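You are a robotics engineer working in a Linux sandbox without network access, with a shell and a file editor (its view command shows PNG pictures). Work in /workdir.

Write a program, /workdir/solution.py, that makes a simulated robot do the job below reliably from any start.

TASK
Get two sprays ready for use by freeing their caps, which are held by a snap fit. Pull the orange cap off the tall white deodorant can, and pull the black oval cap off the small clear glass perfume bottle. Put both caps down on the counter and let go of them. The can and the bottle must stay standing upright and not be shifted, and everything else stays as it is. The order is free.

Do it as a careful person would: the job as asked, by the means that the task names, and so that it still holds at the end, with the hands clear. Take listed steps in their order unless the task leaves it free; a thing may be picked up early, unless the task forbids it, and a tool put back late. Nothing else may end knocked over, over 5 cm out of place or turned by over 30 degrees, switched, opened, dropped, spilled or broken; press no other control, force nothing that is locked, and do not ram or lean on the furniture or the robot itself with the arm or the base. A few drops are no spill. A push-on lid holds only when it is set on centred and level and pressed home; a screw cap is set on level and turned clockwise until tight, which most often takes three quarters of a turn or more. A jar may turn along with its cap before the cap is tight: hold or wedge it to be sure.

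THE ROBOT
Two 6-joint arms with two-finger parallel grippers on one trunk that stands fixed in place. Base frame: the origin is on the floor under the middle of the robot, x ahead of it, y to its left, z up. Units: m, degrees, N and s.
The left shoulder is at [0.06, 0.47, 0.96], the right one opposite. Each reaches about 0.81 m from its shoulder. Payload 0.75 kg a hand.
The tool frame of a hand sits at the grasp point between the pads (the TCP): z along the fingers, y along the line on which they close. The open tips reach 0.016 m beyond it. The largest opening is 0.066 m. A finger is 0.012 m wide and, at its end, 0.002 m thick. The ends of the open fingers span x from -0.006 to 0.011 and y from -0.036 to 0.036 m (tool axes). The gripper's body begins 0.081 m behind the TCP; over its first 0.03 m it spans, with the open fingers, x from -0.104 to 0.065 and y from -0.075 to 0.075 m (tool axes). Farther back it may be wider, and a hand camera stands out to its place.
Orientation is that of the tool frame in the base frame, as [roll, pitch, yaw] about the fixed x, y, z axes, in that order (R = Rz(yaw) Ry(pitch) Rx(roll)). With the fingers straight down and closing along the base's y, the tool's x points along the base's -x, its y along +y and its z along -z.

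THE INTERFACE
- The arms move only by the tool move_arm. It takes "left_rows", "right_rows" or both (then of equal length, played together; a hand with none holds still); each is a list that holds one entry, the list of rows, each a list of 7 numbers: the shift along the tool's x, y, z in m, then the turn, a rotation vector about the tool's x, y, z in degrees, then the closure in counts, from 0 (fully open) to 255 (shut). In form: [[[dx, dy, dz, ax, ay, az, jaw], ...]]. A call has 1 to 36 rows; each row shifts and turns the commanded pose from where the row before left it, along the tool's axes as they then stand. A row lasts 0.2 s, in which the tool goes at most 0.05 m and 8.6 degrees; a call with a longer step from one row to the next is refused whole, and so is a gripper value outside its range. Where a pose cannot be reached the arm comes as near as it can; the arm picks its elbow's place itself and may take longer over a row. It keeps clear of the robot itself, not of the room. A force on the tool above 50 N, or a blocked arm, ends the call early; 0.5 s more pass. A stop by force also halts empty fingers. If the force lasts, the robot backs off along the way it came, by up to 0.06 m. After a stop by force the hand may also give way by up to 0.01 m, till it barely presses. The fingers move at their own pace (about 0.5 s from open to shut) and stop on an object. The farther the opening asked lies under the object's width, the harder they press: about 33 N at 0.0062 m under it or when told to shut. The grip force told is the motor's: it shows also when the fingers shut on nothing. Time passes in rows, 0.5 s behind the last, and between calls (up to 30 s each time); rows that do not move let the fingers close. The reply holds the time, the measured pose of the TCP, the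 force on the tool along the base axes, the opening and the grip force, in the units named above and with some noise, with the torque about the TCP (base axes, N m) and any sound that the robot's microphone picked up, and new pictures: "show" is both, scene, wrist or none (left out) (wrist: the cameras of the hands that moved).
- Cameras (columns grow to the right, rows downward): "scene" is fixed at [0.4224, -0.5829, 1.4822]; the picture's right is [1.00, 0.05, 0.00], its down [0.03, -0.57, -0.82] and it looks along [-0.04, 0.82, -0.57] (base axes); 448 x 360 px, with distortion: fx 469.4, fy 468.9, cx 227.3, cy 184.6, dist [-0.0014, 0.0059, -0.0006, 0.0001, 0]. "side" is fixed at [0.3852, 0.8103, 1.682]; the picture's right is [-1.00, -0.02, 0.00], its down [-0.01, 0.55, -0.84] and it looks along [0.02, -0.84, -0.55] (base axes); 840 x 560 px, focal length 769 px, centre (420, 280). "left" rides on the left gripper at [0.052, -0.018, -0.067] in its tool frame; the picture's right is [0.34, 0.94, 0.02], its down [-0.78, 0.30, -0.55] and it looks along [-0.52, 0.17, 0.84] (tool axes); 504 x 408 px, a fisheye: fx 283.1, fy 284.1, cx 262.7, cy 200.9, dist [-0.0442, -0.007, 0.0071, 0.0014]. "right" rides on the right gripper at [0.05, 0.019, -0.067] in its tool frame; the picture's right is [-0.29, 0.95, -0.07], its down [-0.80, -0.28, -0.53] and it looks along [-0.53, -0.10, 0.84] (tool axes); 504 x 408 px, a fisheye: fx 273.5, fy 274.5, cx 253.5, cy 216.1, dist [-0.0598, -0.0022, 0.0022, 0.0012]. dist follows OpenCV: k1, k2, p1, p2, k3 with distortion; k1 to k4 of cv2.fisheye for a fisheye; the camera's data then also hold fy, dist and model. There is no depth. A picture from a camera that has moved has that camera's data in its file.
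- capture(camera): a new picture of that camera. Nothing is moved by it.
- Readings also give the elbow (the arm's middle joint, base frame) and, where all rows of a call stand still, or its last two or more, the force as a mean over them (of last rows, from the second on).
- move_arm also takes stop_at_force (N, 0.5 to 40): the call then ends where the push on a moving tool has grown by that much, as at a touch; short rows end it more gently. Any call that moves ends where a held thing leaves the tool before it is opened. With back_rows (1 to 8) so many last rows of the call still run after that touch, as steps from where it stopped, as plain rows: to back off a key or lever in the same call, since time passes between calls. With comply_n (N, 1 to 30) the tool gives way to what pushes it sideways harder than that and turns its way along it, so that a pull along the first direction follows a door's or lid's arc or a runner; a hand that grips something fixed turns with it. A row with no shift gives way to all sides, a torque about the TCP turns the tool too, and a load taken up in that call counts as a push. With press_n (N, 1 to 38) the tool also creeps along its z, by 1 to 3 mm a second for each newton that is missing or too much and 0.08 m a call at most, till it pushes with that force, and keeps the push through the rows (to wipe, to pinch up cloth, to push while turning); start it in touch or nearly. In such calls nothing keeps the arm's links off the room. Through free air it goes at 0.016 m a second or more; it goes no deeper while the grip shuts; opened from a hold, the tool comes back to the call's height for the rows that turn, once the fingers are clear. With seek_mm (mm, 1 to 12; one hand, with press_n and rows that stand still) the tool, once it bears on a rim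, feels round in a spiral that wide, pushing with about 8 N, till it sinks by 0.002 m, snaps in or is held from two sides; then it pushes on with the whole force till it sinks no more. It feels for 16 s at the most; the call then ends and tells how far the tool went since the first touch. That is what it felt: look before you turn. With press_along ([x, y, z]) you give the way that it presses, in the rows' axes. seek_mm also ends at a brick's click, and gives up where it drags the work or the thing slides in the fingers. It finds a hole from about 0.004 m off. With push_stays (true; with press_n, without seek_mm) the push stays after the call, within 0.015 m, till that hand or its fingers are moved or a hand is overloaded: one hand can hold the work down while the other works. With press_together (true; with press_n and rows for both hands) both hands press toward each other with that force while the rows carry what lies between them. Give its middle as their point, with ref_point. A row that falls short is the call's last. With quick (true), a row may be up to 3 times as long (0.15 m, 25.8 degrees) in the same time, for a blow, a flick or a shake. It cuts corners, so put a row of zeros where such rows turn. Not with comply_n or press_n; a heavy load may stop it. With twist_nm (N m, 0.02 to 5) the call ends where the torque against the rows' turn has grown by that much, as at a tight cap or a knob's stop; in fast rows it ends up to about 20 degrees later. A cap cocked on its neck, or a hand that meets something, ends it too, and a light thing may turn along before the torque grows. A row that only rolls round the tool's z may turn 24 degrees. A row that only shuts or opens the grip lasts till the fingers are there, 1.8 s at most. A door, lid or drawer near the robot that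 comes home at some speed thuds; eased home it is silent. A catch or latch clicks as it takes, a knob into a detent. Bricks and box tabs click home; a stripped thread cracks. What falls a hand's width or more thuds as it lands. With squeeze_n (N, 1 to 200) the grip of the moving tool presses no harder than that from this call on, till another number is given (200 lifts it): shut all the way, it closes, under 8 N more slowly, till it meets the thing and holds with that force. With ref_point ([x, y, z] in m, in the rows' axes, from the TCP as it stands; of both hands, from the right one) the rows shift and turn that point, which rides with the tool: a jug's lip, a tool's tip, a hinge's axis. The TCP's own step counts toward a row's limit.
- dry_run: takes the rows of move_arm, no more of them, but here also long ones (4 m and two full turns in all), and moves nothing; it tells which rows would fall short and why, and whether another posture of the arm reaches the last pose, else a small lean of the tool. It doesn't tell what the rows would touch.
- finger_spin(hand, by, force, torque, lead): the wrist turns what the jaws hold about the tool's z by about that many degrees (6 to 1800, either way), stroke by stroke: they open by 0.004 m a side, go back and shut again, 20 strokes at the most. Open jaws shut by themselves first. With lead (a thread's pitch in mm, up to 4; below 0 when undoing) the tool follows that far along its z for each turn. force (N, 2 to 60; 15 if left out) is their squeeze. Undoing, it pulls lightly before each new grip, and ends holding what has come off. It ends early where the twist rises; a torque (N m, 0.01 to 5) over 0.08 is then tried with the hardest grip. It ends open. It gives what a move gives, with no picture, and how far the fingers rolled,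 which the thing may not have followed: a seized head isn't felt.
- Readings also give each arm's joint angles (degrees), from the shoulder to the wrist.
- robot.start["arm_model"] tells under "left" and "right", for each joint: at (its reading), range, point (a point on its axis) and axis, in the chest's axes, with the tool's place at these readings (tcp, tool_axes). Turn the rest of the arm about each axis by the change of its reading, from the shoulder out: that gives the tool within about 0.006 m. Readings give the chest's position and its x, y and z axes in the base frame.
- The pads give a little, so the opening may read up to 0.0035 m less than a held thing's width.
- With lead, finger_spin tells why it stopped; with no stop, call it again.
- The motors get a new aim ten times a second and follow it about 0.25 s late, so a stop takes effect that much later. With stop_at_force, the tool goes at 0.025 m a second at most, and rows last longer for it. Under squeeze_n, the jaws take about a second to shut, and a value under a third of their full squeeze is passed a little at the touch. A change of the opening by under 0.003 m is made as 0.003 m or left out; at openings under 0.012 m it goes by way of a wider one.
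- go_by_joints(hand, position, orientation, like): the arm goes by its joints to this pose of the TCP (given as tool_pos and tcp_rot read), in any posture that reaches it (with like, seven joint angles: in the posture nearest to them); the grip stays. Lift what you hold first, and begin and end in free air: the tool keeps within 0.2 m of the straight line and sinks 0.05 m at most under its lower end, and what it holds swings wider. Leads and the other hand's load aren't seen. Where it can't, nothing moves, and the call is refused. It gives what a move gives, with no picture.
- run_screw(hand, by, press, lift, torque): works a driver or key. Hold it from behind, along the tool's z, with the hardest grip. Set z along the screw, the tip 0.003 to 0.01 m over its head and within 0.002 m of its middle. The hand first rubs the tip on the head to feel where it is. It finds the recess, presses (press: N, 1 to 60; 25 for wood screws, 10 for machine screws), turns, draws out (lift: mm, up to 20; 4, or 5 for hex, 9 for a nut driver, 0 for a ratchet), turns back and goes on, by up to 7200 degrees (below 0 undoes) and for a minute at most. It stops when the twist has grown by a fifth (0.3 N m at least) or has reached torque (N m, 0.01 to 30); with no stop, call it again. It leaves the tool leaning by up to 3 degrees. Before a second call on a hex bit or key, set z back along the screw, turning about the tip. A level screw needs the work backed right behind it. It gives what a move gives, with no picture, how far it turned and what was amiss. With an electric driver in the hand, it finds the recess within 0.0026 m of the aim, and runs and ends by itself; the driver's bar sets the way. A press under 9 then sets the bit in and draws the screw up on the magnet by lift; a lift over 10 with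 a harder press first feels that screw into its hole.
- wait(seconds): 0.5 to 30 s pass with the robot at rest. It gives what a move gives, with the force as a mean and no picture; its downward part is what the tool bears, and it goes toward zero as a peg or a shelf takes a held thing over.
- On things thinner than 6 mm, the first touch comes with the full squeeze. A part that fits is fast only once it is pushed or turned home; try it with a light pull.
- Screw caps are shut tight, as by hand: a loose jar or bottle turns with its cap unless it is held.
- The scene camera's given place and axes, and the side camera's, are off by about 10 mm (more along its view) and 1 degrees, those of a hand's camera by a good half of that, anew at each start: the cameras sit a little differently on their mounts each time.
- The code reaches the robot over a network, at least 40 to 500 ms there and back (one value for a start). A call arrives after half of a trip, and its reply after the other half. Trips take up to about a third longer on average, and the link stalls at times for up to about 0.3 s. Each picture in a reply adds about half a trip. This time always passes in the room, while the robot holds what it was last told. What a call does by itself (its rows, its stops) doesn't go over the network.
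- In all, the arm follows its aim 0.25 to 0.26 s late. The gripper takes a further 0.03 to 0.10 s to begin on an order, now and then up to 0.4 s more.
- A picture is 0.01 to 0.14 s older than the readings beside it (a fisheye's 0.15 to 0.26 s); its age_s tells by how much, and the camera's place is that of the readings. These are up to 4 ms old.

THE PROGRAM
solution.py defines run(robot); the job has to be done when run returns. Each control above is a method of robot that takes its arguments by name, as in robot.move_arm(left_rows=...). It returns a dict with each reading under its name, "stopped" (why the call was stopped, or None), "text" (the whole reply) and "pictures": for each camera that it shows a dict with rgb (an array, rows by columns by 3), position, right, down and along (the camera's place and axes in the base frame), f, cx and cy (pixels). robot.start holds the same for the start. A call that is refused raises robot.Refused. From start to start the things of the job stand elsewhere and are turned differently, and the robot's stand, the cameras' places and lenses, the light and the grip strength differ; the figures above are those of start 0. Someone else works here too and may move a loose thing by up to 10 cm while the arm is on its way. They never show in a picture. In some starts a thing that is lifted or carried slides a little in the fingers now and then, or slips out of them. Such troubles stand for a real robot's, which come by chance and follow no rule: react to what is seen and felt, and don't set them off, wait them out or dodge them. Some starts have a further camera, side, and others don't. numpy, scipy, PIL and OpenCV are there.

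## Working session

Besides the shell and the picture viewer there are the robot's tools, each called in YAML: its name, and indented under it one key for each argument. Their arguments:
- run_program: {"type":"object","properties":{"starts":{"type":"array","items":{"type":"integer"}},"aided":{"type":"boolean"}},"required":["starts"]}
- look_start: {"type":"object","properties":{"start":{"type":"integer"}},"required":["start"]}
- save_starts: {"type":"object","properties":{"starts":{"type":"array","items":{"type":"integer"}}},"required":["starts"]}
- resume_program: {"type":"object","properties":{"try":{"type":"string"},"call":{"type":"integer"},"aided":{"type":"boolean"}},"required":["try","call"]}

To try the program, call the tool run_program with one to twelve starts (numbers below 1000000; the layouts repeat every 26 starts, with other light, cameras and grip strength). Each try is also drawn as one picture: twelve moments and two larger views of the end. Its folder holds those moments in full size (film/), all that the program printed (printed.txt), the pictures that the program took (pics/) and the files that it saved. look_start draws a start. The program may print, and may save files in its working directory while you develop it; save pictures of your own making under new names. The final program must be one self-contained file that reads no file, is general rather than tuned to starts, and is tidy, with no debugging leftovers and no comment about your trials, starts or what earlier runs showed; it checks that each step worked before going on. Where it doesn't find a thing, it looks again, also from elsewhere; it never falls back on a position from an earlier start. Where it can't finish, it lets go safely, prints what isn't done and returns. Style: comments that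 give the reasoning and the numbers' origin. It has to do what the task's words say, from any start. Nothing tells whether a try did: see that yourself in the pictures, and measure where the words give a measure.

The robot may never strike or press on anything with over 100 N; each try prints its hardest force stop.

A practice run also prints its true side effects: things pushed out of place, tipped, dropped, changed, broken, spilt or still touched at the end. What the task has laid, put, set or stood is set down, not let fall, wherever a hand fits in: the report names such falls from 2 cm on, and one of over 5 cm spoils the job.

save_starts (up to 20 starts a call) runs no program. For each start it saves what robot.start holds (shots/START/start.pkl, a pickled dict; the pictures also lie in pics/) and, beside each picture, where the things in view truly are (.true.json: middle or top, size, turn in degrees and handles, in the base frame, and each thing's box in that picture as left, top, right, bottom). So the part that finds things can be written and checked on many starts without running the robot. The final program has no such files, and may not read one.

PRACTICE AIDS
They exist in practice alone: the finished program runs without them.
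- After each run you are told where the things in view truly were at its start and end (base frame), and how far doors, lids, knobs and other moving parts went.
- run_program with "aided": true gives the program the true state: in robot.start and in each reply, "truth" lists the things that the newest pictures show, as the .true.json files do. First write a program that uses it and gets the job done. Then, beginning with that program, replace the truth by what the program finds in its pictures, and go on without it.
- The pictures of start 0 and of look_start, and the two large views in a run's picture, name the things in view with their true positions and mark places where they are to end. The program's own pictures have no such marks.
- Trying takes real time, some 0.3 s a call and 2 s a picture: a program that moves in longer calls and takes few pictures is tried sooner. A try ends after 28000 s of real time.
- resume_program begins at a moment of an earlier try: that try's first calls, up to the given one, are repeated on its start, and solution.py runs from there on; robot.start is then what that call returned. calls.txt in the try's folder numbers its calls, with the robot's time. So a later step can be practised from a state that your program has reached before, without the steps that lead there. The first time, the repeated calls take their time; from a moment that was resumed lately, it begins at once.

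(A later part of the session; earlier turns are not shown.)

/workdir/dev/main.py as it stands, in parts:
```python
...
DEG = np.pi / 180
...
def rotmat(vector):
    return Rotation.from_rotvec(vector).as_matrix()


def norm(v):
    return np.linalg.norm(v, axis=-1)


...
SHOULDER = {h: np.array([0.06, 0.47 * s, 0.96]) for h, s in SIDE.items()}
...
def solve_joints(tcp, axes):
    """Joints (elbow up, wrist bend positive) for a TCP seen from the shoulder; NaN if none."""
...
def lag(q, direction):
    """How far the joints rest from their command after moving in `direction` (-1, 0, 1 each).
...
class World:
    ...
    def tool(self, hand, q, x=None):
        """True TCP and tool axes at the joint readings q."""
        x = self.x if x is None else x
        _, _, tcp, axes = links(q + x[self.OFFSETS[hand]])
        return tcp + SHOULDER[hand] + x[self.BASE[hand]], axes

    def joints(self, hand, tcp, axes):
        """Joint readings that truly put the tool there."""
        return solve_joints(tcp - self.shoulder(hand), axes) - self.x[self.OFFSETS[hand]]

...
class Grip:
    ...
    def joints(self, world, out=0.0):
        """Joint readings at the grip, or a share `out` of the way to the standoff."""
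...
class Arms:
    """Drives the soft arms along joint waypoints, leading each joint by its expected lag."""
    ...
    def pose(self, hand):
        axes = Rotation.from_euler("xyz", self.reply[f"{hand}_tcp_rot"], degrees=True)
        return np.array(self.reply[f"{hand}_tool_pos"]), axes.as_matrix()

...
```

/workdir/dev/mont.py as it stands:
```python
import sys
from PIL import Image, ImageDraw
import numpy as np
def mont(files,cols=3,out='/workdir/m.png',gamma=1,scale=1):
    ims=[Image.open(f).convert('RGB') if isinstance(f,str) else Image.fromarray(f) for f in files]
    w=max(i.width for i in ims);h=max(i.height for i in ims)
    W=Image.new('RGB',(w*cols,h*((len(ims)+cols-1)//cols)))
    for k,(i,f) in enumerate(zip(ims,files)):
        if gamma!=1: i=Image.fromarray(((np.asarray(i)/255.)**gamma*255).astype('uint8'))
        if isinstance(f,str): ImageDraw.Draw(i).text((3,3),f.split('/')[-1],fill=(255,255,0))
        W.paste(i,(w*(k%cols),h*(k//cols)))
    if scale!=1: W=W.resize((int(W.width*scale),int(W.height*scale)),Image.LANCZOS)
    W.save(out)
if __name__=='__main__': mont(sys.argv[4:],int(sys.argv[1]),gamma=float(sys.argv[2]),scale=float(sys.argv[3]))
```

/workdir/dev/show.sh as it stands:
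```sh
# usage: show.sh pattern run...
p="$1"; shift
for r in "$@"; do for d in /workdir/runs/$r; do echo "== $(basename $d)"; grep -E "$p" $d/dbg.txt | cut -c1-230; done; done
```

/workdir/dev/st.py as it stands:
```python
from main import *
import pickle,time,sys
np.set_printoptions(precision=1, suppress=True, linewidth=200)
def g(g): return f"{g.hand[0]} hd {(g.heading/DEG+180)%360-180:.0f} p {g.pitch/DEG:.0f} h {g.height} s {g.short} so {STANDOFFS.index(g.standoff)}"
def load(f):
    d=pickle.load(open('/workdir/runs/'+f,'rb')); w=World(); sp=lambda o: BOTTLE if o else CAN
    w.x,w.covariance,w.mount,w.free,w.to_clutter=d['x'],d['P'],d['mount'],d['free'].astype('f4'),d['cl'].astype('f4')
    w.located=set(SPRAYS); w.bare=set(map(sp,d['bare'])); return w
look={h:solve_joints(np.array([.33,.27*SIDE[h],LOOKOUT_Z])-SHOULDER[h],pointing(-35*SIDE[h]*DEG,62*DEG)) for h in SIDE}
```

run_program:
  starts: [2096,2098,2119,2099,2100,2101,2102,2103,2104,2105]

```text
start 2096: the program ran to its end; ended at 270 s after 125 calls; force stops 0; side effects: none; picture: runs/046_start2096/film.png
truly, at the start (base frame, m): deodorant can middle [0.389, 0.108, 0.961], turned 67.0 degrees; small perfume bottle middle [0.511, -0.193, 0.898], turned -87.0 degrees; deodorant cap middle [0.389, 0.108, 1.063], turned 67.0 degrees; black perfume cap middle [0.511, -0.193, 0.945], turned -87.0 degrees
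truly, at the end (base frame, m): deodorant can middle [0.388, 0.11, 0.961], turned 67.0 degrees; small perfume bottle middle [0.513, -0.194, 0.898], turned -88.0 degrees; deodorant button middle [0.388, 0.109, 1.064], slid to -0.0 (shut 0.0, open 0.003); small perfume button middle [0.513, -0.194, 0.936], slid to -0.0 (shut 0.0, open 0.003); black perfume cap middle [0.447, -0.159, 0.876], turned -76.0 degrees; deodorant cap middle [0.481, 0.021, 0.884], turned 66.0 degrees
truly, parts that move: top vanity drawer slides from 0 (shut) to 575 (open) mm: 0 at the start, 0 to 0 on the way, 0 at the end; toothbrush button slides from 0 (shut) to 2 (open) mm: -0 at the start, -0 to -0 on the way, -0 at the end; left vanity cupboard door turns from 0 (shut) to 108 (open) degrees: 0 at the start, 0 to 0 on the way, 0 at the end; small perfume button slides from 0 (shut) to 3 (open) mm: -0 at the start, -0 to -0 on the way, -0 at the end; dryer switch slides from 0 (shut) to 16 (open) mm: -0 at the start, -0 to -0 on the way, -0 at the end; second vanity drawer slides from 0 (shut) to 575 (open) mm: 0 at the start, 0 to 0 on the way, 0 at the end; deodorant button slides from 0 (shut) to 3 (open) mm: -0 at the start, -0 to -0 on the way, -0 at the end

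start 2098: the program ran to its end; ended at 229 s after 125 calls; force stops 0; side effects: none; picture: runs/046_start2098/film.png
truly, at the start (base frame, m): deodorant can middle [0.495, -0.021, 0.962], turned -60.0 degrees; small perfume bottle middle [0.505, -0.087, 0.898], turned -103.0 degrees; deodorant cap middle [0.495, -0.021, 1.064], turned -60.0 degrees; black perfume cap middle [0.505, -0.087, 0.945], turned -103.0 degrees
truly, at the end (base frame, m): deodorant can middle [0.495, -0.02, 0.962], turned -60.0 degrees; small perfume bottle middle [0.506, -0.085, 0.898], turned -103.0 degrees; deodorant button middle [0.495, -0.02, 1.065], slid to -0.0 (shut 0.0, open 0.003); deodorant cap middle [0.449, -0.166, 0.885], turned -65.0 degrees; small perfume button middle [0.506, -0.085, 0.937], slid to -0.0 (shut 0.0, open 0.003); black perfume cap middle [0.552, -0.179, 0.89], turned -103.0 degrees
truly, parts that move: toothbrush button slides from 0 (shut) to 2 (open) mm: -0 at the start, -0 to -0 on the way, -0 at the end; left vanity cupboard door turns from 0 (shut) to 108 (open) degrees: 0 at the start, 0 to 0 on the way, 0 at the end; top vanity drawer slides from 0 (shut) to 575 (open) mm: 0 at the start, 0 to 0 on the way, 0 at the end; make-up mirror head turns from 0 (shut) to 45 (open) degrees: 0 at the start, 0 to 0 on the way, 0 at the end; small perfume button slides from 0 (shut) to 3 (open) mm: -0 at the start, -0 to -0 on the way, -0 at the end; deodorant button slides from 0 (shut) to 3 (open) mm: -0 at the start, -0 to -0 on the way, -0 at the end

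start 2119: the program ran to its end; ended at 255 s after 127 calls; force stops 0; side effects: none; picture: runs/046_start2119/film.png
truly, at the start (base frame, m): deodorant can middle [0.386, -0.021, 0.947], turned -89.0 degrees; small perfume bottle middle [0.458, -0.171, 0.883], turned -84.0 degrees; deodorant cap middle [0.386, -0.021, 1.049], turned -89.0 degrees; black perfume cap middle [0.458, -0.171, 0.93], turned -84.0 degrees; hairbrush middle [0.6, -0.108, 0.872], turned -140.0 degrees; yellow sponge middle [0.605, -0.35, 0.865]; nail brush middle [0.635, 0.105, 0.869], turned -26.0 degrees
truly, at the end (base frame, m): deodorant can middle [0.387, -0.02, 0.947], turned -89.0 degrees; small perfume bottle middle [0.458, -0.17, 0.883], turned -83.0 degrees; deodorant button middle [0.387, -0.02, 1.05], slid to -0.0 (shut 0.0, open 0.003); small perfume button middle [0.458, -0.17, 0.922], slid to -0.0 (shut 0.0, open 0.003); deodorant cap middle [0.502, 0.071, 0.87], turned -107.0 degrees; yellow sponge middle [0.605, -0.35, 0.865]; hairbrush middle [0.6, -0.108, 0.872], turned -140.0 degrees
truly, parts that move: dryer switch slides from 0 (shut) to 16 (open) mm: -0 at the start, -0 to -0 on the way, -0 at the end; toothbrush button slides from 0 (shut) to 2 (open) mm: -0 at the start, -0 to -0 on the way, -0 at the end; mirror light button slides from 0 (shut) to 3 (open) mm: -0 at the start, -0 to -0 on the way, -0 at the end; left vanity cupboard door turns from 0 (shut) to 108 (open) degrees: 0 at the start, 0 to 0 on the way, 0 at the end; top vanity drawer slides from 0 (shut) to 575 (open) mm: 0 at the start, 0 to 0 on the way, 0 at the end; small perfume button slides from 0 (shut) to 3 (open) mm: -0 at the start, -0 to -0 on the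 way, -0 at the end; second vanity drawer slides from 0 (shut) to 575 (open) mm: 0 at the start, 0 to 0 on the way, 0 at the end; deodorant button slides from 0 (shut) to 3 (open) mm: -0 at the start, -0 to -0 on the way, -0 at the end

start 2099: the program ran to its end; ended at 264 s after 129 calls; force stops 0; side effects: none; picture: runs/046_start2099/film.png
truly, at the start (base frame, m): deodorant can middle [0.375, 0.106, 0.96], turned -56.0 degrees; small perfume bottle middle [0.426, -0.23, 0.896], turned -84.0 degrees; deodorant cap middle [0.375, 0.106, 1.062], turned -56.0 degrees; black perfume cap middle [0.426, -0.23, 0.943], turned -84.0 degrees
truly, at the end (base frame, m): deodorant can middle [0.375, 0.106, 0.96], turned -56.0 degrees; small perfume bottle middle [0.426, -0.231, 0.896], turned -83.0 degrees; deodorant button middle [0.375, 0.106, 1.063], slid to -0.0 (shut 0.0, open 0.003); small perfume button middle [0.426, -0.231, 0.935], slid to -0.0 (shut 0.0, open 0.003); black perfume cap middle [0.379, -0.087, 0.874], turned -142.0 degrees; hairbrush middle [0.619, -0.172, 0.885], turned -98.0 degrees; yellow sponge middle [0.609, -0.375, 0.878]; deodorant cap middle [0.535, -0.041, 0.883], turned -50.0 degrees
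truly, parts that move: mirror light button slides from 0 (shut) to 3 (open) mm: -0 at the start, -0 to -0 on the way, -0 at the end; left vanity cupboard door turns from 0 (shut) to 108 (open) degrees: 0 at the start, 0 to 0 on the way, 0 at the end; small perfume button slides from 0 (shut) to 3 (open) mm: -0 at the start, -0 to -0 on the way, -0 at the end; top vanity drawer slides from 0 (shut) to 575 (open) mm: 0 at the start, 0 to 0 on the way, 0 at the end; dryer switch slides from 0 (shut) to 16 (open) mm: -0 at the start, -0 to -0 on the way, -0 at the end; second vanity drawer slides from 0 (shut) to 575 (open) mm: 0 at the start, 0 to 0 on the way, 0 at the end; toothbrush button slides from 0 (shut) to 2 (open) mm: -0 at the start, -0 to -0 on the way, -0 at the end; deodorant button slides from 0 (shut) to 3 (open) mm: -0 at the start, -0 to -0 on the way, -0 at the end

start 2100: the program ran to its end; ended at 235 s after 128 calls; force stops 0; side effects: none; picture: runs/046_start2100/film.png
truly, at the start (base frame, m): deodorant can middle [0.455, -0.097, 0.959], turned 72.0 degrees; small perfume bottle middle [0.468, -0.177, 0.896], turned -85.0 degrees; deodorant cap middle [0.455, -0.097, 1.062], turned 72.0 degrees; black perfume cap middle [0.468, -0.177, 0.943], turned -85.0 degrees; yellow sponge middle [0.619, -0.362, 0.878]
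truly, at the end (base frame, m): deodorant can middle [0.458, -0.097, 0.96], turned 73.0 degrees; small perfume bottle middle [0.472, -0.178, 0.896], turned -87.0 degrees; deodorant button middle [0.458, -0.097, 1.063], slid to -0.0 (shut 0.0, open 0.003); small perfume button middle [0.472, -0.178, 0.934], slid to -0.0 (shut 0.0, open 0.003); deodorant cap middle [0.454, -0.285, 0.882], turned 65.0 degrees; black perfume cap middle [0.379, -0.139, 0.874], turned -78.0 degrees
truly, parts that move: toothbrush button slides from 0 (shut) to 2 (open) mm: -0 at the start, -0 to -0 on the way, -0 at the end; left vanity cupboard door turns from 0 (shut) to 108 (open) degrees: 0 at the start, 0 to 0 on the way, 0 at the end; top vanity drawer slides from 0 (shut) to 575 (open) mm: 0 at the start, 0 to 0 on the way, 0 at the end; small perfume button slides from 0 (shut) to 3 (open) mm: -0 at the start, -0 to -0 on the way, -0 at the end; dryer switch slides from 0 (shut) to 16 (open) mm: -0 at the start, -0 to -0 on the way, -0 at the end; mirror light button slides from 0 (shut) to 3 (open) mm: -0 at the start, -0 to -0 on the way, -0 at the end; deodorant button slides from 0 (shut) to 3 (open) mm: -0 at the start, -0 to -0 on the way, -0 at the end

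start 2101: the program ran to its end; ended at 288 s after 133 calls; force stops 0; side effects: none; picture: runs/046_start2101/film.png
truly, at the start (base frame, m): deodorant can middle [0.466, 0.114, 0.95], turned -36.0 degrees; small perfume bottle middle [0.461, -0.148, 0.886], turned -84.0 degrees; deodorant cap middle [0.466, 0.114, 1.052], turned -36.0 degrees; black perfume cap middle [0.461, -0.148, 0.933], turned -84.0 degrees
truly, at the end (base frame, m): deodorant can middle [0.468, 0.114, 0.95], turned -37.0 degrees; small perfume bottle middle [0.463, -0.148, 0.886], turned -84.0 degrees; deodorant button middle [0.468, 0.114, 1.053], slid to -0.0 (shut 0.0, open 0.003); small perfume button middle [0.463, -0.148, 0.925], slid to -0.0 (shut 0.0, open 0.003); deodorant cap middle [0.474, 0.248, 0.873], turned -34.0 degrees; black perfume cap middle [0.421, -0.067, 0.878], turned -64.0 degrees; nail brush middle [0.619, 0.194, 0.872], turned -39.0 degrees
truly, parts that move: left vanity cupboard door turns from 0 (shut) to 108 (open) degrees: 0 at the start, 0 to 0 on the way, 0 at the end; top vanity drawer slides from 0 (shut) to 575 (open) mm: 0 at the start, 0 to 0 on the way, 0 at the end; small perfume button slides from 0 (shut) to 3 (open) mm: -0 at the start, -0 to -0 on the way, -0 at the end; dryer switch slides from 0 (shut) to 16 (open) mm: -0 at the start, -0 to -0 on the way, -0 at the end; second vanity drawer slides from 0 (shut) to 575 (open) mm: 0 at the start, 0 to 0 on the way, 0 at the end; deodorant button slides from 0 (shut) to 3 (open) mm: -0 at the start, -0 to -0 on the way, -0 at the end

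start 2102: the program ran to its end; ended at 229 s after 117 calls; force stops 0; side effects: none; picture: runs/046_start2102/film.png
truly, at the start (base frame, m): deodorant can middle [0.402, 0.022, 0.954], turned 134.0 degrees; small perfume bottle middle [0.432, -0.162, 0.891], turned -85.0 degrees; deodorant cap middle [0.402, 0.022, 1.056], turned 134.0 degrees; black perfume cap middle [0.432, -0.162, 0.938], turned -85.0 degrees; nail brush middle [0.616, 0.11, 0.876], turned -63.0 degrees; hairbrush middle [0.61, -0.126, 0.879], turned -86.0 degrees
truly, at the end (base frame, m): deodorant can middle [0.402, 0.022, 0.954], turned 134.0 degrees; small perfume bottle middle [0.433, -0.163, 0.891], turned -85.0 degrees; deodorant button middle [0.402, 0.022, 1.057], slid to -0.0 (shut 0.0, open 0.003); small perfume button middle [0.433, -0.163, 0.929], slid to -0.0 (shut 0.0, open 0.003); deodorant cap middle [0.391, -0.255, 0.877], turned 134.0 degrees; black perfume cap middle [0.359, -0.137, 0.882], turned -82.0 degrees; yellow sponge middle [0.604, -0.328, 0.873]
truly, parts that move: left vanity cupboard door turns from 0 (shut) to 108 (open) degrees: 0 at the start, 0 to 0 on the way, 0 at the end; toothbrush button slides from 0 (shut) to 2 (open) mm: -0 at the start, -0 to -0 on the way, -0 at the end; small perfume button slides from 0 (shut) to 3 (open) mm: -0 at the start, -0 to -0 on the way, -0 at the end; top vanity drawer slides from 0 (shut) to 575 (open) mm: 0 at the start, 0 to 0 on the way, 0 at the end; second vanity drawer slides from 0 (shut) to 575 (open) mm: 0 at the start, 0 to 0 on the way, 0 at the end; deodorant button slides from 0 (shut) to 3 (open) mm: -0 at the start, -0 to -0 on the way, -0 at the end

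start 2103: the program ran to its end; ended at 305 s after 136 calls; force stops 0; side effects: none; picture: runs/046_start2103/film.png
truly, at the start (base frame, m): deodorant can middle [0.528, 0.152, 0.952], turned 49.0 degrees; small perfume bottle middle [0.491, -0.118, 0.888], turned -110.0 degrees; black perfume cap middle [0.491, -0.118, 0.935], turned -110.0 degrees; deodorant cap middle [0.528, 0.152, 1.054], turned 49.0 degrees
truly, at the end (base frame, m): deodorant can middle [0.531, 0.151, 0.952], turned 50.0 degrees; small perfume bottle middle [0.487, -0.118, 0.888], turned -110.0 degrees; deodorant button middle [0.531, 0.151, 1.055], slid to -0.0 (shut 0.0, open 0.003); small perfume button middle [0.487, -0.118, 0.927], slid to -0.0 (shut 0.0, open 0.003); deodorant cap middle [0.475, 0.25, 0.875], turned 49.0 degrees; black perfume cap middle [0.54, -0.213, 0.88], turned -110.0 degrees
truly, parts that move: left vanity cupboard door turns from 0 (shut) to 108 (open) degrees: 0 at the start, 0 to 0 on the way, 0 at the end; make-up mirror head turns from 0 (shut) to 45 (open) degrees: 0 at the start, 0 to 0 on the way, 0 at the end; small perfume button slides from 0 (shut) to 3 (open) mm: -0 at the start, -0 to -0 on the way, -0 at the end; top vanity drawer slides from 0 (shut) to 575 (open) mm: 0 at the start, 0 to 0 on the way, 0 at the end; dryer switch slides from 0 (shut) to 16 (open) mm: -0 at the start, -0 to -0 on the way, -0 at the end; second vanity drawer slides from 0 (shut) to 575 (open) mm: 0 at the start, 0 to 0 on the way, 0 at the end; deodorant button slides from 0 (shut) to 3 (open) mm: -0 at the start, -0 to -0 on the way, -0 at the end

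start 2104: the program ran to its end; ended at 256 s after 118 calls; force stops 0; side effects: none; picture: runs/046_start2104/film.png
truly, at the start (base frame, m): deodorant can middle [0.53, 0.124, 0.963], turned 146.0 degrees; small perfume bottle middle [0.473, -0.114, 0.9], turned -106.0 degrees; black perfume cap middle [0.473, -0.114, 0.947], turned -106.0 degrees; deodorant cap middle [0.53, 0.124, 1.065], turned 146.0 degrees
truly, at the end (base frame, m): deodorant can middle [0.532, 0.125, 0.963], turned 145.0 degrees; small perfume bottle middle [0.474, -0.114, 0.9], turned -106.0 degrees; deodorant button middle [0.532, 0.125, 1.066], slid to -0.0 (shut 0.0, open 0.003); small perfume button middle [0.474, -0.114, 0.938], slid to -0.0 (shut 0.0, open 0.003); black perfume cap middle [0.488, -0.224, 0.891], turned -105.0 degrees; deodorant cap middle [0.485, 0.271, 0.886], turned 146.0 degrees; nail brush middle [0.607, 0.212, 0.886], turned -60.0 degrees
truly, parts that move: toothbrush button slides from 0 (shut) to 2 (open) mm: -0 at the start, -0 to -0 on the way, -0 at the end; top vanity drawer slides from 0 (shut) to 575 (open) mm: 0 at the start, 0 to 0 on the way, 0 at the end; left vanity cupboard door turns from 0 (shut) to 108 (open) degrees: 0 at the start, 0 to 0 on the way, 0 at the end; small perfume button slides from 0 (shut) to 3 (open) mm: -0 at the start, -0 to -0 on the way, -0 at the end; dryer switch slides from 0 (shut) to 16 (open) mm: -0 at the start, -0 to -0 on the way, -0 at the end; second vanity drawer slides from 0 (shut) to 575 (open) mm: 0 at the start, 0 to 0 on the way, 0 at the end; third vanity drawer slides from 0 (shut) to 575 (open) mm: 0 at the start, 0 to 0 on the way, 0 at the end; deodorant button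 slides from 0 (shut) to 3 (open) mm: -0 at the start, -0 to -0 on the way, -0 at the end

start 2105: the program ran to its end; ended at 235 s after 126 calls; force stops 0; side effects: none; picture: runs/046_start2105/film.png
truly, at the start (base frame, m): deodorant can middle [0.455, 0.07, 0.958], turned 46.0 degrees; small perfume bottle middle [0.488, -0.071, 0.894], turned -74.0 degrees; deodorant cap middle [0.455, 0.07, 1.06], turned 46.0 degrees; black perfume cap middle [0.488, -0.071, 0.941], turned -74.0 degrees
truly, at the end (base frame, m): deodorant can middle [0.453, 0.07, 0.958], turned 46.0 degrees; small perfume bottle middle [0.492, -0.073, 0.894], turned -73.0 degrees; deodorant button middle [0.453, 0.07, 1.061], slid to -0.0 (shut 0.0, open 0.003); deodorant cap middle [0.471, -0.174, 0.881], turned 42.0 degrees; small perfume button middle [0.492, -0.073, 0.933], slid to -0.0 (shut 0.0, open 0.003); black perfume cap middle [0.415, -0.026, 0.886], turned -73.0 degrees
truly, parts that move: left vanity cupboard door turns from 0 (shut) to 108 (open) degrees: 0 at the start, 0 to 0 on the way, 0 at the end; toothbrush button slides from 0 (shut) to 2 (open) mm: -0 at the start, -0 to -0 on the way, -0 at the end; top vanity drawer slides from 0 (shut) to 575 (open) mm: 0 at the start, 0 to 0 on the way, 0 at the end; small perfume button slides from 0 (shut) to 3 (open) mm: -0 at the start, -0 to -0 on the way, -0 at the end; deodorant button slides from 0 (shut) to 3 (open) mm: -0 at the start, -0 to -0 on the way, -0 at the end
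```

```bash
cd /workdir; cp dev/main.py dev/main_v5.py; sh dev/show.sh "PULLED|heard|loose|settle .* [1-9]\.[0-9][0-9] \[|max force" '046*' | cut -c1-150
```

```text
== 046_start2096
   !! 48 heard: pop
PULLED perf left r 0.79 pitch 12 ff 9 pop grip 27.2 open 0.0155 0.0155 holder drift [ 0.2 -0.4  0. ]
loose perfume bottle 2 True [ 454.3 -162.5  875. ]
loose perfume bottle 6 True [ 450.  -160.7  875. ]
   !! 103 heard: pop
PULLED deod right r 0.67 pitch 48 ff 9 pop grip 26.9 open 0.0367 0.0367 holder drift [0.1 0.  0. ]
loose deodorant can 2 True [500.7  27.9 874.9]
max force read (39, 99) cpu 20
== 046_start2098
   !! 49 heard: pop
PULLED perf right r 0.59 pitch 52 ff 15 pop grip 20.7 open 0.0182 0.0182 holder drift [0.8 1.  0. ]
loose perfume bottle 2 True [ 548.  -182.3  877. ]
loose perfume bottle 6 True [ 551.3 -181.3  877. ]
   !! 103 heard: pop
PULLED deod right r 0.64 pitch 60 ff 12 pop grip 21.9 open 0.0363 0.0361 holder drift [ 0.3  0.3 -0.1]
loose deodorant can 2 True [ 444.9 -165.6  876.9]
max force read (32, 100) cpu 26
== 046_start2099
   !! 51 heard: pop
PULLED perf left r 0.79 pitch 16 ff 12 pop grip 31.4 open 0.0171 0.0168 holder drift [ 0.  -0.1 -0.1]
loose perfume bottle 2 True [376.5 -84.  875. ]
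loose perfume bottle 6 True [376.5 -84.  874.9]
   !! 112 heard: pop
PULLED deod right r 0.67 pitch 52 ff 24 pop grip 29.5 open 0.0357 0.0312 holder drift [ 0.2  0.2 -0.4]
loose deodorant can 2 True [535.  -43.8 875. ]
max force read (40, 110) cpu 24
== 046_start2100
   !! 51 heard: pop
PULLED perf left r 0.76 pitch 4 ff 9 pop grip 31.0 open 0.0258 0.0258 holder drift [ 0.5 -1.1 -0.2]
loose perfume bottle 2 True [ 389.7 -139.4  875.6]
loose perfume bottle 6 True [ 389.2 -139.7  875.5]
   !! 106 heard: pop
PULLED deod right r 0.55 pitch 60 ff 12 pop grip 31.4 open 0.0361 0.0361 holder drift [-0.1  0.2  0. ]
loose deodorant can 2 True [ 460.2 -285.4  875. ]
max force read (33, 96) cpu 24
== 046_start2101
   !! 48 heard: pop
PULLED perf left r 0.74 pitch 36 ff 18 pop grip 32.7 open 0.017 0.0168 holder drift [ 0.3 -0.4 -0.1]
loose perfume bottle 2 True [425.  -58.7 864.5]
loose perfume bottle 6 True [425.3 -58.5 864.5]
   !! 112 heard: pop
PULLED deod left r 0.55 pitch 72 ff 24 pop grip 31.1 open 0.0357 0.0355 holder drift [ 0.9 -0.5  0.3]
loose deodorant can 2 True [479.8 254.7 864.2]
max force read (33, 42) cpu 27
== 046_start2102
   !! 43 heard: pop
PULLED perf left r 0.74 pitch 40 ff 9 pop grip 23.8 open 0.0189 0.0189 holder drift [ 0.7 -0.8  0. ]
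loose perfume bottle 2 True [ 363.4 -132.8  867.1]
loose perfume bottle 6 True [ 363.4 -132.8  867.3]
   !! 95 heard: pop
PULLED deod right r 0.60 pitch 64 ff 9 pop grip 23.9 open 0.0372 0.0372 holder drift [ 0.4  0.5 -0.2]
loose deodorant can 2 True [ 401.1 -250.6  867.5]
max force read (40, 45) cpu 26
== 046_start2103
   !! 48 heard: pop
PULLED perf right r 0.56 pitch 60 ff 27 pop grip 33.0 open 0.0173 0.0173 holder drift [0.1 2.1 0. ]
loose perfume bottle 2 True [ 546.3 -215.   868.3]
loose perfume bottle 6 True [ 549.6 -217.7  868.2]
   !! 112 heard: pop
PULLED deod left r 0.58 pitch 44 ff 30 pop grip 31.1 open 0.0376 0.0376 holder drift [ 2.7 -2.2 -0.8]
loose deodorant can 2 True [479.5 250.6 867.8]
max force read (39, 34) cpu 26
== 046_start2104
   !! 40 heard: pop
PULLED perf right r 0.55 pitch 60 ff 9 pop grip 33.1 open 0.0174 0.0174 holder drift [1.1 0.9 0. ]
loose perfume bottle 2 True [ 488.2 -230.3  880.7]
loose perfume bottle 6 True [ 488.2 -230.3  880.6]
   !! 97 heard: pop
PULLED deod left r 0.59 pitch 64 ff 15 pop grip 31.7 open 0.0344 0.0344 holder drift [0.8 1.2 0. ]
loose deodorant can 2 True [490.1 266.2 879.5]
max force read (31, 114) cpu 26
== 046_start2105
   !! 48 heard: pop
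PULLED perf left r 0.69 pitch 28 ff 18 pop grip 32.8 open 0.0259 0.0259 holder drift [ 1.  -1.6 -0.1]
loose perfume bottle 2 True [419.4 -29.2 875.3]
loose perfume bottle 6 True [419.4 -30.  875.6]
   !! 104 heard: pop
PULLED deod right r 0.68 pitch 48 ff 21 pop grip 27.7 open 0.0364 0.0356 holder drift [ 0.5 -0.6 -0.5]
loose deodorant can 2 True [ 474.  -179.6  874.9]
max force read (49, 100) cpu 27
== 046_start2119
   !! 50 heard: pop
PULLED perf left r 0.75 pitch 16 ff 12 pop grip 21.8 open 0.016 0.016 holder drift [-0.4 -0.2 -0.3]
loose perfume bottle 2 True [627.9   1.  862. ]
loose perfume bottle 6 True [628.7   5.1 861.9]
   !! 109 heard: pop
PULLED deod left r 0.60 pitch 64 ff 30 pop grip 21.4 open 0.0372 0.035 holder drift [ 1.2  0.  -0.8]
loose deodorant can 2 True [499.8  65.8 861.4]
max force read (43, 107) cpu 30
```

```bash
cd /workdir; grep -E "put|plan|took" runs/046_start2119/dbg.txt | cut -c1-200; grep -A9 "PULLED deod" runs/046_start2099/dbg.txt | cut -c1-160; grep -E "put|plan|took" runs/046_start2099/dbg.txt | cut -c1-200; ls runs/046_start2119/pics/*.png | tail -4; cd dev; python3 mont.py 3 0.7 1 $(ls ../runs/046_start2119/pics/*.png | tail -2) ../runs/046_start2119/film/04*
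```

```text
plan perfume bottle hold right head 0 pitch 34 h 0.027 short 0.004 so 0 w 23.0 | pull left head 174 pitch 16 h 0.085 short 0.004 so 5 w 17.7 gaps 42 7 15 9s
#36 took right head 0 pitch 34 h 0.027 short 0.004 so 0 w 23.0 0.0217 22.9 []
#48 took left head 175 pitch 16 h 0.085 short 0.0 so 5 w 17.6 0.016 21.9 []
#62 put [605.   15.  884.6] [973.4 900.5 892.3 889.2 886.5 881.6 881.6 881.6 881.5 881.5] []
plan deodorant can hold right head -26 pitch 18 h 0.07 short 0.006 so 0 w 46.0 | pull left head -61 pitch 64 h 0.192 short 0.009 so 0 w 37.0 gaps 44 58 22 6s
#95 took right head -26 pitch 18 h 0.07 short 0.006 so 0 w 46.0 0.0445 22.7 []
#101 took left head -61 pitch 64 h 0.192 short 0.009 so 0 w 37.0 0.0372 22.1 []
#118 put [500.   75.  881.4] [1054.1 1094.5 1094.6 1094.7  898.3  896.4  894.7  895.   895.   895. ] []
PULLED deod right r 0.67 pitch 52 ff 24 pop grip 29.5 open 0.0357 0.0312 holder drift [ 0.2  0.2 -0.4]
    pull 107 l [ 0.1  0.2 -0.1] F[-2.  1.  8.] 0.0444 r [0.3 0.2 1.8] F[ 1.  0. -4.] 0.0357
    pull 108 l [ 0.   0.2 -0.1] F[-3.  2.  8.] 0.0444 r [0.1 0.1 3.5] F[ -4.  -9. -15.] 0.0351
    pull 109 l [ 0.3  0.5 -0.1] F[-4.  3. 10.] 0.0444 r [0.9 1.  5.6] F[ -4.  -6. -18.] 0.0345
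    pull 110 l [ 0.3  0.5 -0.1] F[-5.  4. 10.] 0.0444 r [0.5 1.4 5.9] F[19. 35.  4.] 0.0345
    pull 111 l [ 0.2  0.5 -0.1] F[ 2. -0. 12.] 0.0444 r [-0.4  1.5  6.3] F[  7.  12. -10.] 0.0345
    pull 112 l [ 0.2  0.3 -0.4] F[ 3. -2. 12.] 0.0444 r [ 0.7 -1.5 44.5] F[12. 22.  7.] 0.0312
    pull 113 l [ 0.2  0.2 -0.4] F[-2. -1.  8.] 0.0444 r [ 0.5 -2.  44.5] F[ -6. -12.  -8.] 0.0312
#118 opening right 0.0362 0.036
#119 opening right 0.0562 0.0561
plan perfume bottle hold right head 0 pitch 36 h 0.027 short 0.004 so 0 w 23.0 | pull left head -167 pitch 16 h 0.085 short 0.004 so 1 w 18.3 gaps 40 37 12 5s
#36 took right head 0 pitch 36 h 0.027 short 0.004 so 0 w 23.0 0.0216 29.8 []
#49 took left head -166 pitch 16 h 0.085 short 0.004 so 1 w 18.4 0.0171 31.2 []
#65 put [365.  -90.  896.7] [912.1 908.9 905.8 902.5 899.7 896.4 895.6 895.4 895.4 895.3] []
plan deodorant can hold left head -129 pitch 18 h 0.07 short 0.006 so 0 w 46.0 | pull right head 60 pitch 52 h 0.192 short 0.009 so 0 w 37.0 gaps 44 56 60 6s
#99 took left head -141 pitch 18 h 0.07 short 0.006 so 0 w 46.0 0.0444 29.8 []
#106 took right head 60 pitch 52 h 0.192 short 0.009 so 0 w 37.0 0.0363 29.6 []
#120 put [530.  -45.  893.5] [1073.5 1073.9 1112.1 1112.1 1112.1  915.4  913.5  914.6  912.3  912.3] []
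runs/046_start2119/pics/110_right.png
runs/046_start2119/pics/113_right.png
runs/046_start2119/pics/153_left.png
runs/046_start2119/pics/154_right.png
```

View /workdir/m.png

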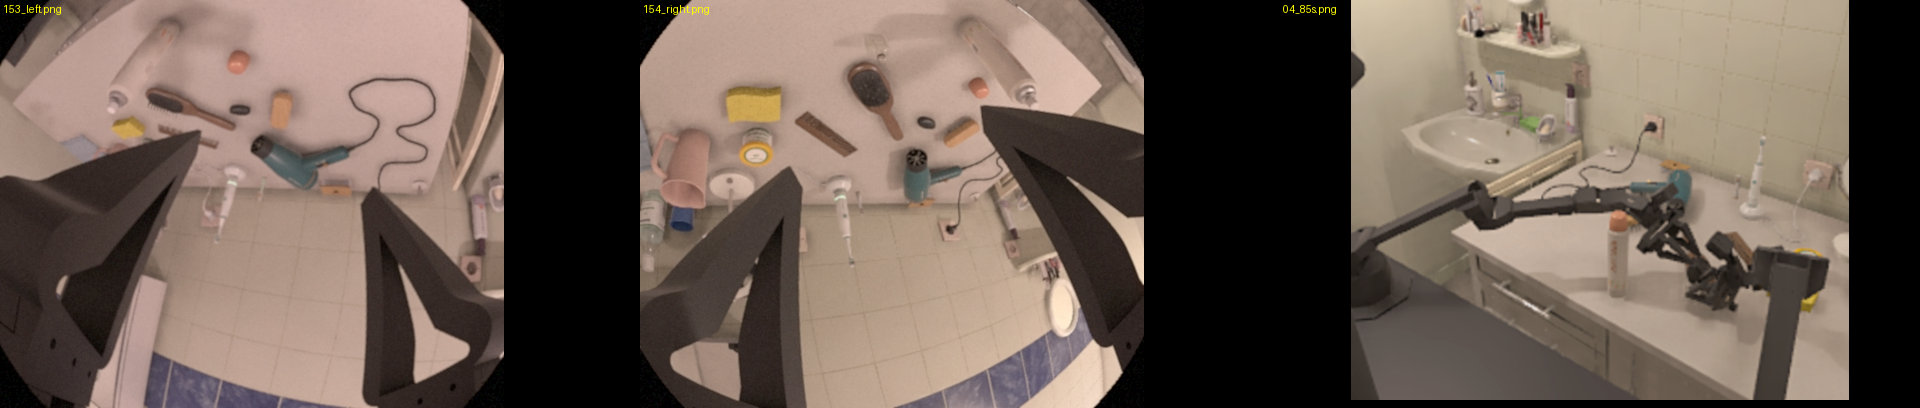

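```bash
cd /workdir/dev; cat > puts.py <<'E'
import pickle,glob,re,sys,numpy as np
np.set_printoptions(precision=1,suppress=True,linewidth=200)
for d in sorted(sum([glob.glob('/workdir/runs/'+p) for p in sys.argv[1:]],[])):
    L=pickle.load(open(d+'/log.pkl','rb'))
    for m in re.finditer(r'#(\d+) opening (\w+) ([\d.]+) .*\n(?:   !!.*\n)*#\d+ opening .*\n(?:   !!.*\n)*#(\d+) put',open(d+'/dbg.txt').read()):
        n,h=int(m[1]),m[2]; k=n-1
        while len(L[k][1][h+'_rows'][0])==3 and np.linalg.norm(L[k][1][h+'_rows'][0][0][:3])>.002: k-=1
        z=np.array([L[i][2][h+'_tool_pos'][2] for i in range(k,n+2)])*1e3
        print(d[-8:],h[0],m[3],'rows',len(L[k][1][h+'_rows'][0]),z[:-2]-z[0]+20,z[-2:]-z[0]+20,[round(L[i][2][h+'_force'][2]) for i in range(k,n+1)])
E
python3 puts.py '044*' '045*' '046*'
```

```text
tart1055 l 0.0321 rows 11 [20.  11.5  8.3  6.8  4.   2.8  2.7] [-2.8 -4.1] [6, 5, 5, 5, 6, 6, 7, 3]
tart1055 r 0.0393 rows 22 [20.  11.4  8.8  5.5  2.1  0.5  0.2] [-3.9 -6.1] [7, 7, 7, 7, 7, 6, 9, 6]
tart2082 r 0.0218 rows 12 [20.  11.8  9.1  5.8  2.2  0.1 -0.8 -1.2] [-1.1 -1.1] [6, 6, 7, 6, 6, 6, 9, 14, 2]
tart2082 r 0.0386 rows 23 [20.  10.9  8.3  8.3  7.5] [7.4 7.3] [7, 7, 8, 11, 12, -2]
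tart2088 l 0.0298 rows 13 [20.  11.8  8.6  5.9  4.5  3.6] [3.9 3.4] [5, 4, 4, 5, 6, 8, -1]
tart2088 l 0.0417 rows 18 [20.  12.6  9.7  6.4  4.   1.3 -0.9 -4.6 -4.8] [-8.4 -8.4] [6, 6, 6, 6, 7, 7, 6, 6, 8, 6]
tart2089 l 0.0218 rows 15 [20.  12.   8.7  5.6  2.3 -0.3 -1.3 -1.2] [-6.6 -7.1] [8, 6, 7, 8, 7, 6, 8, 11, 7]
tart2089 l 0.0425 rows 21 [20.  12.7  9.3  6.4  2.8 -0.6 -3.1 -3.4 -3.2] [-4.3 -3.7] [6, 6, 6, 8, 6, 7, 6, 12, 14, 10]
tart2090 r 0.022 rows 13 [20.  12.4  8.7  5.7  2.4 -1.  -3.4 -5.7 -5.7] [-9.6 -9.6] [6, 6, 6, 6, 6, 6, 6, 5, 11, 4]
tart2090 r 0.0405 rows 28 [20.  10.8  8.2  5.9  3.7  0.  -3.5 -6.4 -6.5 -6.8] [-10.4 -10.1] [8, 8, 7, 8, 7, 8, 8, 8, 10, 15, 13]
4_start9 l 0.0219 rows 15 [20.  12.4  8.9  5.4  2.9 -0.8 -0.8 -0.8] [-7.5 -7.4] [7, 7, 6, 5, 7, 7, 6, 11, 7]
4_start9 l 0.0418 rows 22 [20.  11.5  8.1  5.7  3.4  0.1 -2.9 -2.9] [-7.2 -8.6] [7, 7, 6, 7, 7, 7, 8, 9, 6]
tart2091 l 0.0226 rows 14 [20.  11.7  7.3  4.6  2.4  0.3 -0.8 -0.8] [-6.6 -7.5] [5, 5, 5, 5, 5, 5, 6, 7, 4]
tart2091 r 0.0409 rows 24 [20.  12.4  8.2  6.2  3.2  2.2  2.1] [-3.3 -3.2] [6, 6, 4, 6, 5, 7, 9, 3]
tart2092 l 0.0217 rows 13 [20.  13.  11.   6.8  4.1  1.1  0.4] [0.1 0.2] [6, 5, 6, 7, 7, 7, 10, -2]
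tart2093 l 0.0411 rows 20 [20.  12.1  9.4  5.5  3.5  2.1  2.1] [2.1 2.1] [5, 5, 7, 6, 5, 10, 11, -1]
tart2093 l 0.0211 rows 27 [ 20.   11.    8.6   5.    2.6  -0.7  -3.1  -7.  -10.2 -12.7 -16.  -17.6] [-17.6 -17.6] [6, 5, 6, 6, 7, 5, 6, 6, 5, 6, 4, 7, 0]
tart2094 l 0.0215 rows 22 [20.  11.2 11.3 11.   7.9] [8.  3.4] [0, 0, 1, 0, -1, 1]
tart2094 l 0.0426 rows 18 [20.  11.9  9.4  6.7  3.9  0.6 -1.8 -3.8 -4.1] [-3.8 -3.6] [7, 7, 8, 7, 7, 7, 6, 8, 10, 2]
tart2095 l 0.0337 rows 13 [20.  12.9 10.2  7.   4.6  2.3  2.3] [-1.7 -1.8] [4, 5, 5, 5, 6, 6, 8, 5]
tart2095 r 0.0403 rows 22 [20.  11.8  8.3  5.3  2.1 -0.7 -3.  -3.9 -3.6] [-8.  -8.1] [7, 6, 6, 7, 6, 6, 7, 8, 12, 7]
tart2096 l 0.0219 rows 21 [20.  12.3  9.5  5.5  3.3  3.2] [3.2 3.2] [6, 6, 6, 5, 6, 8, -2]
tart2097 l 0.023 rows 26 [20.  16.5 16.1 13.1] [13.1 13.1] [0, 2, 0, -2, -4]
tart2097 l 0.0422 rows 19 [20.  12.4  9.4  6.5  2.7  0.2 -2.  -2. ] [-2.1 -2.2] [7, 6, 6, 7, 6, 7, 8, 10, -2]
tart2098 r 0.0407 rows 21 [20.  11.   8.3  5.5  2.6 -1.4 -3.8 -4.2 -4.4] [-8.1 -8.2] [7, 5, 4, 4, 4, 2, 5, 4, 8, 5]
tart2096 l 0.0205 rows 14 [20.  12.3  9.7  5.8  3.6  2.   1.9] [-3.6 -3.7] [6, 5, 6, 6, 6, 7, 6, 4]
tart2096 r 0.0417 rows 20 [20.  11.4  8.4  5.7  2.1 -0.7 -2.3 -2.2] [-4.2 -4.2] [7, 6, 6, 5, 5, 6, 6, 8, 9]
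tart2098 r 0.0232 rows 12 [20.  11.9  9.   5.6  3.4 -0.6 -0.7 -1. ] [-7.3 -7.5] [5, 6, 6, 6, 5, 5, 8, 9, 4]
tart2098 r 0.0411 rows 22 [20.  12.4  7.7  4.8  1.5 -0.6 -2.3 -2.6] [-5.1 -5. ] [7, 7, 7, 6, 6, 6, 7, 9, 9]
tart2099 l 0.0218 rows 18 [20.  13.4 10.2  7.1  3.8  1.  -2.3 -3.1 -3.3] [-3.3 -3.4] [6, 7, 7, 6, 6, 6, 6, 8, 10, 1]
tart2099 r 0.0362 rows 24 [20.  18.1 19.2] [16.9 16.9] [-2, -2, 1, 0]
tart2100 l 0.0308 rows 19 [20.  13.2 11.4  6.7  4.6  3.3] [-0.6 -0.5] [5, 6, 5, 5, 6, 5, 2]
tart2100 r 0.0411 rows 21 [20.  11.9  8.7  5.8  3.5 -0.7 -2.2 -2.4] [-4.6 -4.6] [8, 8, 8, 7, 7, 6, 10, 15, 9]
tart2101 l 0.0218 rows 17 [20.  12.8  7.7  5.7  2.9  0.4 -3.4 -3.5 -3.7] [-4.3 -4.8] [6, 6, 4, 6, 6, 6, 5, 7, 7, -1]
tart2101 l 0.0405 rows 19 [20.  11.1  8.5  4.9  2.9  2.4  2.2] [2.2 2.2] [6, 6, 6, 6, 7, 9, 12, 0]
tart2102 l 0.0239 rows 13 [20.  12.6  8.3  6.4  3.3  3.3] [2.9 2.3] [6, 6, 6, 7, 6, 7, -2]
tart2102 r 0.0422 rows 26 [20.  12.5  9.7  6.5  3.1 -0.3 -1.8 -2.1] [-1.8 -1.6] [6, 7, 7, 6, 6, 7, 9, 12, 1]
tart2103 r 0.0223 rows 12 [20.  12.3  9.5  5.3  3.7  0.8 -2.5 -3.4 -3.5] [-9.3 -9.5] [6, 5, 5, 6, 6, 6, 5, 6, 10, 4]
tart2103 l 0.0426 rows 23 [20.  11.9  9.3  4.3  1.6 -0.1 -3.1 -6.1 -6.7 -6.9] [-11.1 -11.2] [3, 4, 3, 2, 4, 3, 3, 3, 5, 6, 4]
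tart2104 r 0.0224 rows 12 [20.  12.   7.6  4.4  0.4 -2.3 -3.6 -3.7 -3.8] [-3.6 -3.6] [6, 7, 7, 6, 6, 5, 6, 15, 17, 0]
tart2104 l 0.0394 rows 20 [20.  11.2  7.9  5.7  2.5  2.2  2. ] [-3.8 -5.2] [6, 6, 6, 6, 6, 8, 12, 6]
tart2105 l 0.0309 rows 12 [20.  12.9  8.1  5.4  0.8  0.1  0.1] [-4.1 -4.4] [6, 5, 5, 5, 6, 5, 7, 4]
tart2105 r 0.0406 rows 26 [20.  12.3  8.8  5.4  2.4 -0.2 -0.4 -0.8] [-0.8 -0.9] [6, 5, 6, 6, 5, 5, 9, 10, -1]
tart2119 l 0.021 rows 24 [20.  11.8  8.7  6.   1.1  1.1  1.1] [1. 1.] [6, 5, 6, 6, 5, 5, 6, 2]
tart2119 l 0.04 rows 21 [20.  18.1 16.4 16.7] [16.7 16.7] [-2, 0, 0, 2, 1]
```

```bash
cd /workdir/dev; cat > t4.py <<'E'
from st import *
d,n0,h,a,b=sys.argv[1],int(sys.argv[2]),sys.argv[3],int(sys.argv[4]),int(sys.argv[5])
w=load(f'{d}/state{n0}.pkl'); S=pickle.load(open(f'../runs/{d}/state{n0}.pkl','rb')); L=pickle.load(open(f'../runs/{d}/log.pkl','rb'))
class R: start=L[0][2]
A=Arms(R); p,M=S['command'][h]
for n in range(n0+1,b):
    rows=L[n][1].get(h+'_rows',[[]])[0]
    for r in rows: p=p+M@r[:3]; M=M@rotmat(np.array(r[3:6])*DEG)
    A.reply=L[n][2]; q=A.joints(h)
    if n>=a: print(n,len(rows),'true h',round((w.tool(h,q)[0][2]-w.counter)*1e3,1),'read-cmd',(A.pose(h)[0]-p)*1e3,'q',q/DEG,'dq',np.round((q-solve_joints(p-SHOULDER[h],M))/DEG,2).tolist(),A.reply[h+'_force'],A.reply['clock'])
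print(lag(q,np.array([0,1,0,0,0,0]))/DEG,lag(q,-np.array([0,1,0,0,0,0]))/DEG)
E
python3 t4.py 046_start2119 101 left 110 119; python3 t4.py 046_start2099 106 right 113 121;  python3 t4.py 046_start2119 48 left 52 63
```

```text
110 3 true h 245.8 read-cmd [  2.   -3.3 -19.4] q [-59.1  27.6  49.8   8.8  72.    2.1] dq [-0.03, 1.68, 0.37, 0.1, -0.08, 0.09] [-1.1, 3.3, -4.3] 218.4
111 3 true h 245.9 read-cmd [  1.1  -3.9 -19.4] q [-59.1  27.6  49.8   8.8  72.    2.1] dq [-0.06, 1.66, 0.4, -0.11, -0.14, 0.29] [0.1, -0.2, -1.6] 219.6
112 21 true h 49.8 read-cmd [ -3.2   2.3 -28.9] q [-38.2  35.6  71.9 -12.4  50.   26.8] dq [0.01, 2.7, 0.1, -0.06, 0.4, 0.28] [18.0, -15.4, -1.7] 224.6
113 3 true h 47.9 read-cmd [ -2.7   1.8 -22.9] q [-38.2  35.6  72.5 -12.6  48.9  27.1] dq [0.0, 2.18, -0.02, -0.04, 0.44, 0.23] [14.9, -11.9, 0.5] 225.8
114 3 true h 46.2 read-cmd [ -2.9   1.9 -21.6] q [-38.2  35.6  72.9 -12.8  48.3  27.3] dq [0.03, 1.98, 0.12, -0.14, 0.35, 0.3] [13.4, -11.5, 0.0] 227.0
115 3 true h 46.5 read-cmd [ -2.4   1.4 -18.3] q [-38.2  35.6  72.9 -12.8  48.1  27.3] dq [0.01, 1.78, -0.1, -0.06, 0.49, 0.16] [10.1, -8.9, 1.7] 228.2
116 4 true h 46.5 read-cmd [ -2.4   1.4 -18.3] q [-38.2  35.6  72.9 -12.8  48.1  27.3] dq [0.01, 1.78, -0.1, -0.06, 0.49, 0.16] [10.7, -8.4, 1.2] 229.6
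117 4 true h 46.5 read-cmd [ -2.4   1.4 -18.3] q [-38.2  35.6  72.9 -12.8  48.1  27.3] dq [0.01, 1.78, -0.1, -0.06, 0.49, 0.16] [10.4, -9.6, 1.2] 231.2
118 6 true h 86.2 read-cmd [ -2.5   1.3 -32.9] q [-37.7  31.2  72.3 -11.5  53.6  26. ] dq [-0.09, 2.87, 0.61, 0.12, -0.11, 0.03] [0.3, 0.0, -8.1] 233.0
[0.  0.2 0.5 0.1 0.1 0. ] [0.  2.7 0.5 0.1 0.1 0. ]
113 3 true h 244.8 read-cmd [  1.3   3.2 -20.9] q [63.  36.8 35.3 -6.4 64.6  1.1] dq [-0.0, 1.48, 0.51, 0.12, 0.15, 0.07] [-5.9, -11.5, -8.5] 224.0
114 3 true h 244.8 read-cmd [  1.5   3.8 -20.8] q [63.  36.9 35.3 -6.4 64.6  1.1] dq [0.0, 1.54, 0.47, 0.11, -0.02, 0.07] [3.7, 5.5, 2.7] 225.3
115 24 true h 47.5 read-cmd [ -2.8  -0.5 -31.8] q [ 37.7  38.   69.   22.5  38.9 -35.2] dq [0.11, 2.92, -0.32, -0.34, 0.79, 0.13] [21.7, 16.9, -1.6] 230.9
116 3 true h 45.6 read-cmd [ -2.3  -0.5 -25.8] q [ 37.7  38.   69.6  23.1  37.9 -35.8] dq [0.06, 2.42, -0.4, -0.29, 0.82, 0.23] [12.8, 10.1, -1.5] 232.2
117 3 true h 46.7 read-cmd [ -1.8   0.3 -21.7] q [ 37.7  38.   69.6  23.3  37.5 -36.1] dq [0.09, 2.18, -0.6, -0.3, 0.85, 0.2] [14.9, 12.3, 1.0] 233.5
118 4 true h 44.4 read-cmd [ -1.5  -0.5 -24. ] q [ 37.7  38.   70.1  23.3  36.9 -36.1] dq [0.08, 2.18, -0.13, -0.3, 0.22, 0.2] [17.3, 13.0, 0.5] 235.2
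119 4 true h 44.4 read-cmd [ -1.5  -0.5 -24. ] q [ 37.7  38.   70.1  23.3  36.9 -36.1] dq [0.08, 2.18, -0.13, -0.3, 0.22, 0.2] [13.6, 10.5, -0.4] 236.9
120 6 true h 81.1 read-cmd [  0.2   2.1 -29.1] q [ 37.   32.5  72.3  22.2  40.7 -34.8] dq [0.16, 2.88, -0.2, 0.06, -0.21, -0.26] [19.6, 15.0, -2.4] 238.9
[ 0.   0.2  0.5 -0.1  0.1  0. ] [ 0.   2.7  0.5 -0.1  0.1  0. ]
52 5 true h 125.6 read-cmd [  1.2  -2.6 -48.9] q [-48.8  65.   26.8 -69.9  41.6  73.4] dq [-0.1, 4.05, -0.83, 1.2, 0.19, -1.41] [-0.5, -1.0, -8.2] 102.7
53 24 true h 51.9 read-cmd [-1.5 -1.  -6.5] q [-39.6  49.1  57.3   1.5  22.7  -2.7] dq [-0.24, 0.69, -0.56, 0.86, 0.86, -0.8] [4.1, -2.6, 5.5] 109.2
54 3 true h 43.7 read-cmd [-1.8 -0.7 -6.7] q [-39.6  49.6  58.    1.5  21.4  -2.8] dq [-0.23, 0.59, -0.29, 0.87, 0.62, -0.9] [3.5, -2.7, 5.4] 110.4
55 3 true h 40.6 read-cmd [-2.  -0.4 -6.8] q [-39.6  49.7  58.4   1.6  21.   -2.8] dq [-0.23, 0.5, -0.12, 0.97, 0.56, -0.9] [3.8, -3.1, 6.0] 111.6
56 3 true h 37.9 read-cmd [-2.2 -0.3 -6.5] q [-39.6  49.9  58.6   1.6  20.6  -2.8] dq [-0.22, 0.44, -0.05, 0.96, 0.55, -0.9] [2.4, -2.9, 5.6] 112.8
57 3 true h 33.0 read-cmd [-2.4  0.  -8.4] q [-39.5  50.3  58.6   1.6  20.4  -2.8] dq [-0.21, 0.61, -0.15, 0.96, 0.75, -0.9] [-2.7, 4.1, 5.2] 114.0
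58 3 true h 33.0 read-cmd [-1.9 -0.4 -5.4] q [-39.5  50.4  58.6   1.6  20.   -2.8] dq [-0.21, 0.44, -0.26, 0.96, 0.74, -0.9] [-1.0, 0.0, 5.4] 115.2
59 3 true h 33.0 read-cmd [-1.1 -0.8 -2.4] q [-39.5  50.5  58.7   1.3  19.6  -2.6] dq [-0.18, 0.28, -0.37, 0.66, 0.67, -0.7] [-3.2, 1.8, 6.3] 116.7
60 4 true h 32.9 read-cmd [-1.1 -0.9 -2.5] q [-39.5  50.5  58.7   1.   19.5  -2.3] dq [-0.15, 0.29, -0.34, 0.36, 0.58, -0.4] [11.7, -10.5, 2.1] 118.7
61 4 true h 32.9 read-cmd [-1.1 -0.9 -2.5] q [-39.5  50.5  58.7   1.   19.5  -2.3] dq [-0.15, 0.29, -0.34, 0.36, 0.58, -0.4] [-0.3, 0.3, 1.1] 120.7
62 8 true h 80.5 read-cmd [ -1.8  -0.4 -35.5] q [-39.4  41.3  66.4  -0.   21.4  -1.5] dq [-0.09, 2.9, 0.06, -0.32, 0.13, 0.23] [17.8, -16.3, -4.5] 122.9
[0.  0.3 0.5 0.  0.1 0. ] [0.  2.9 0.5 0.  0.1 0. ]
```

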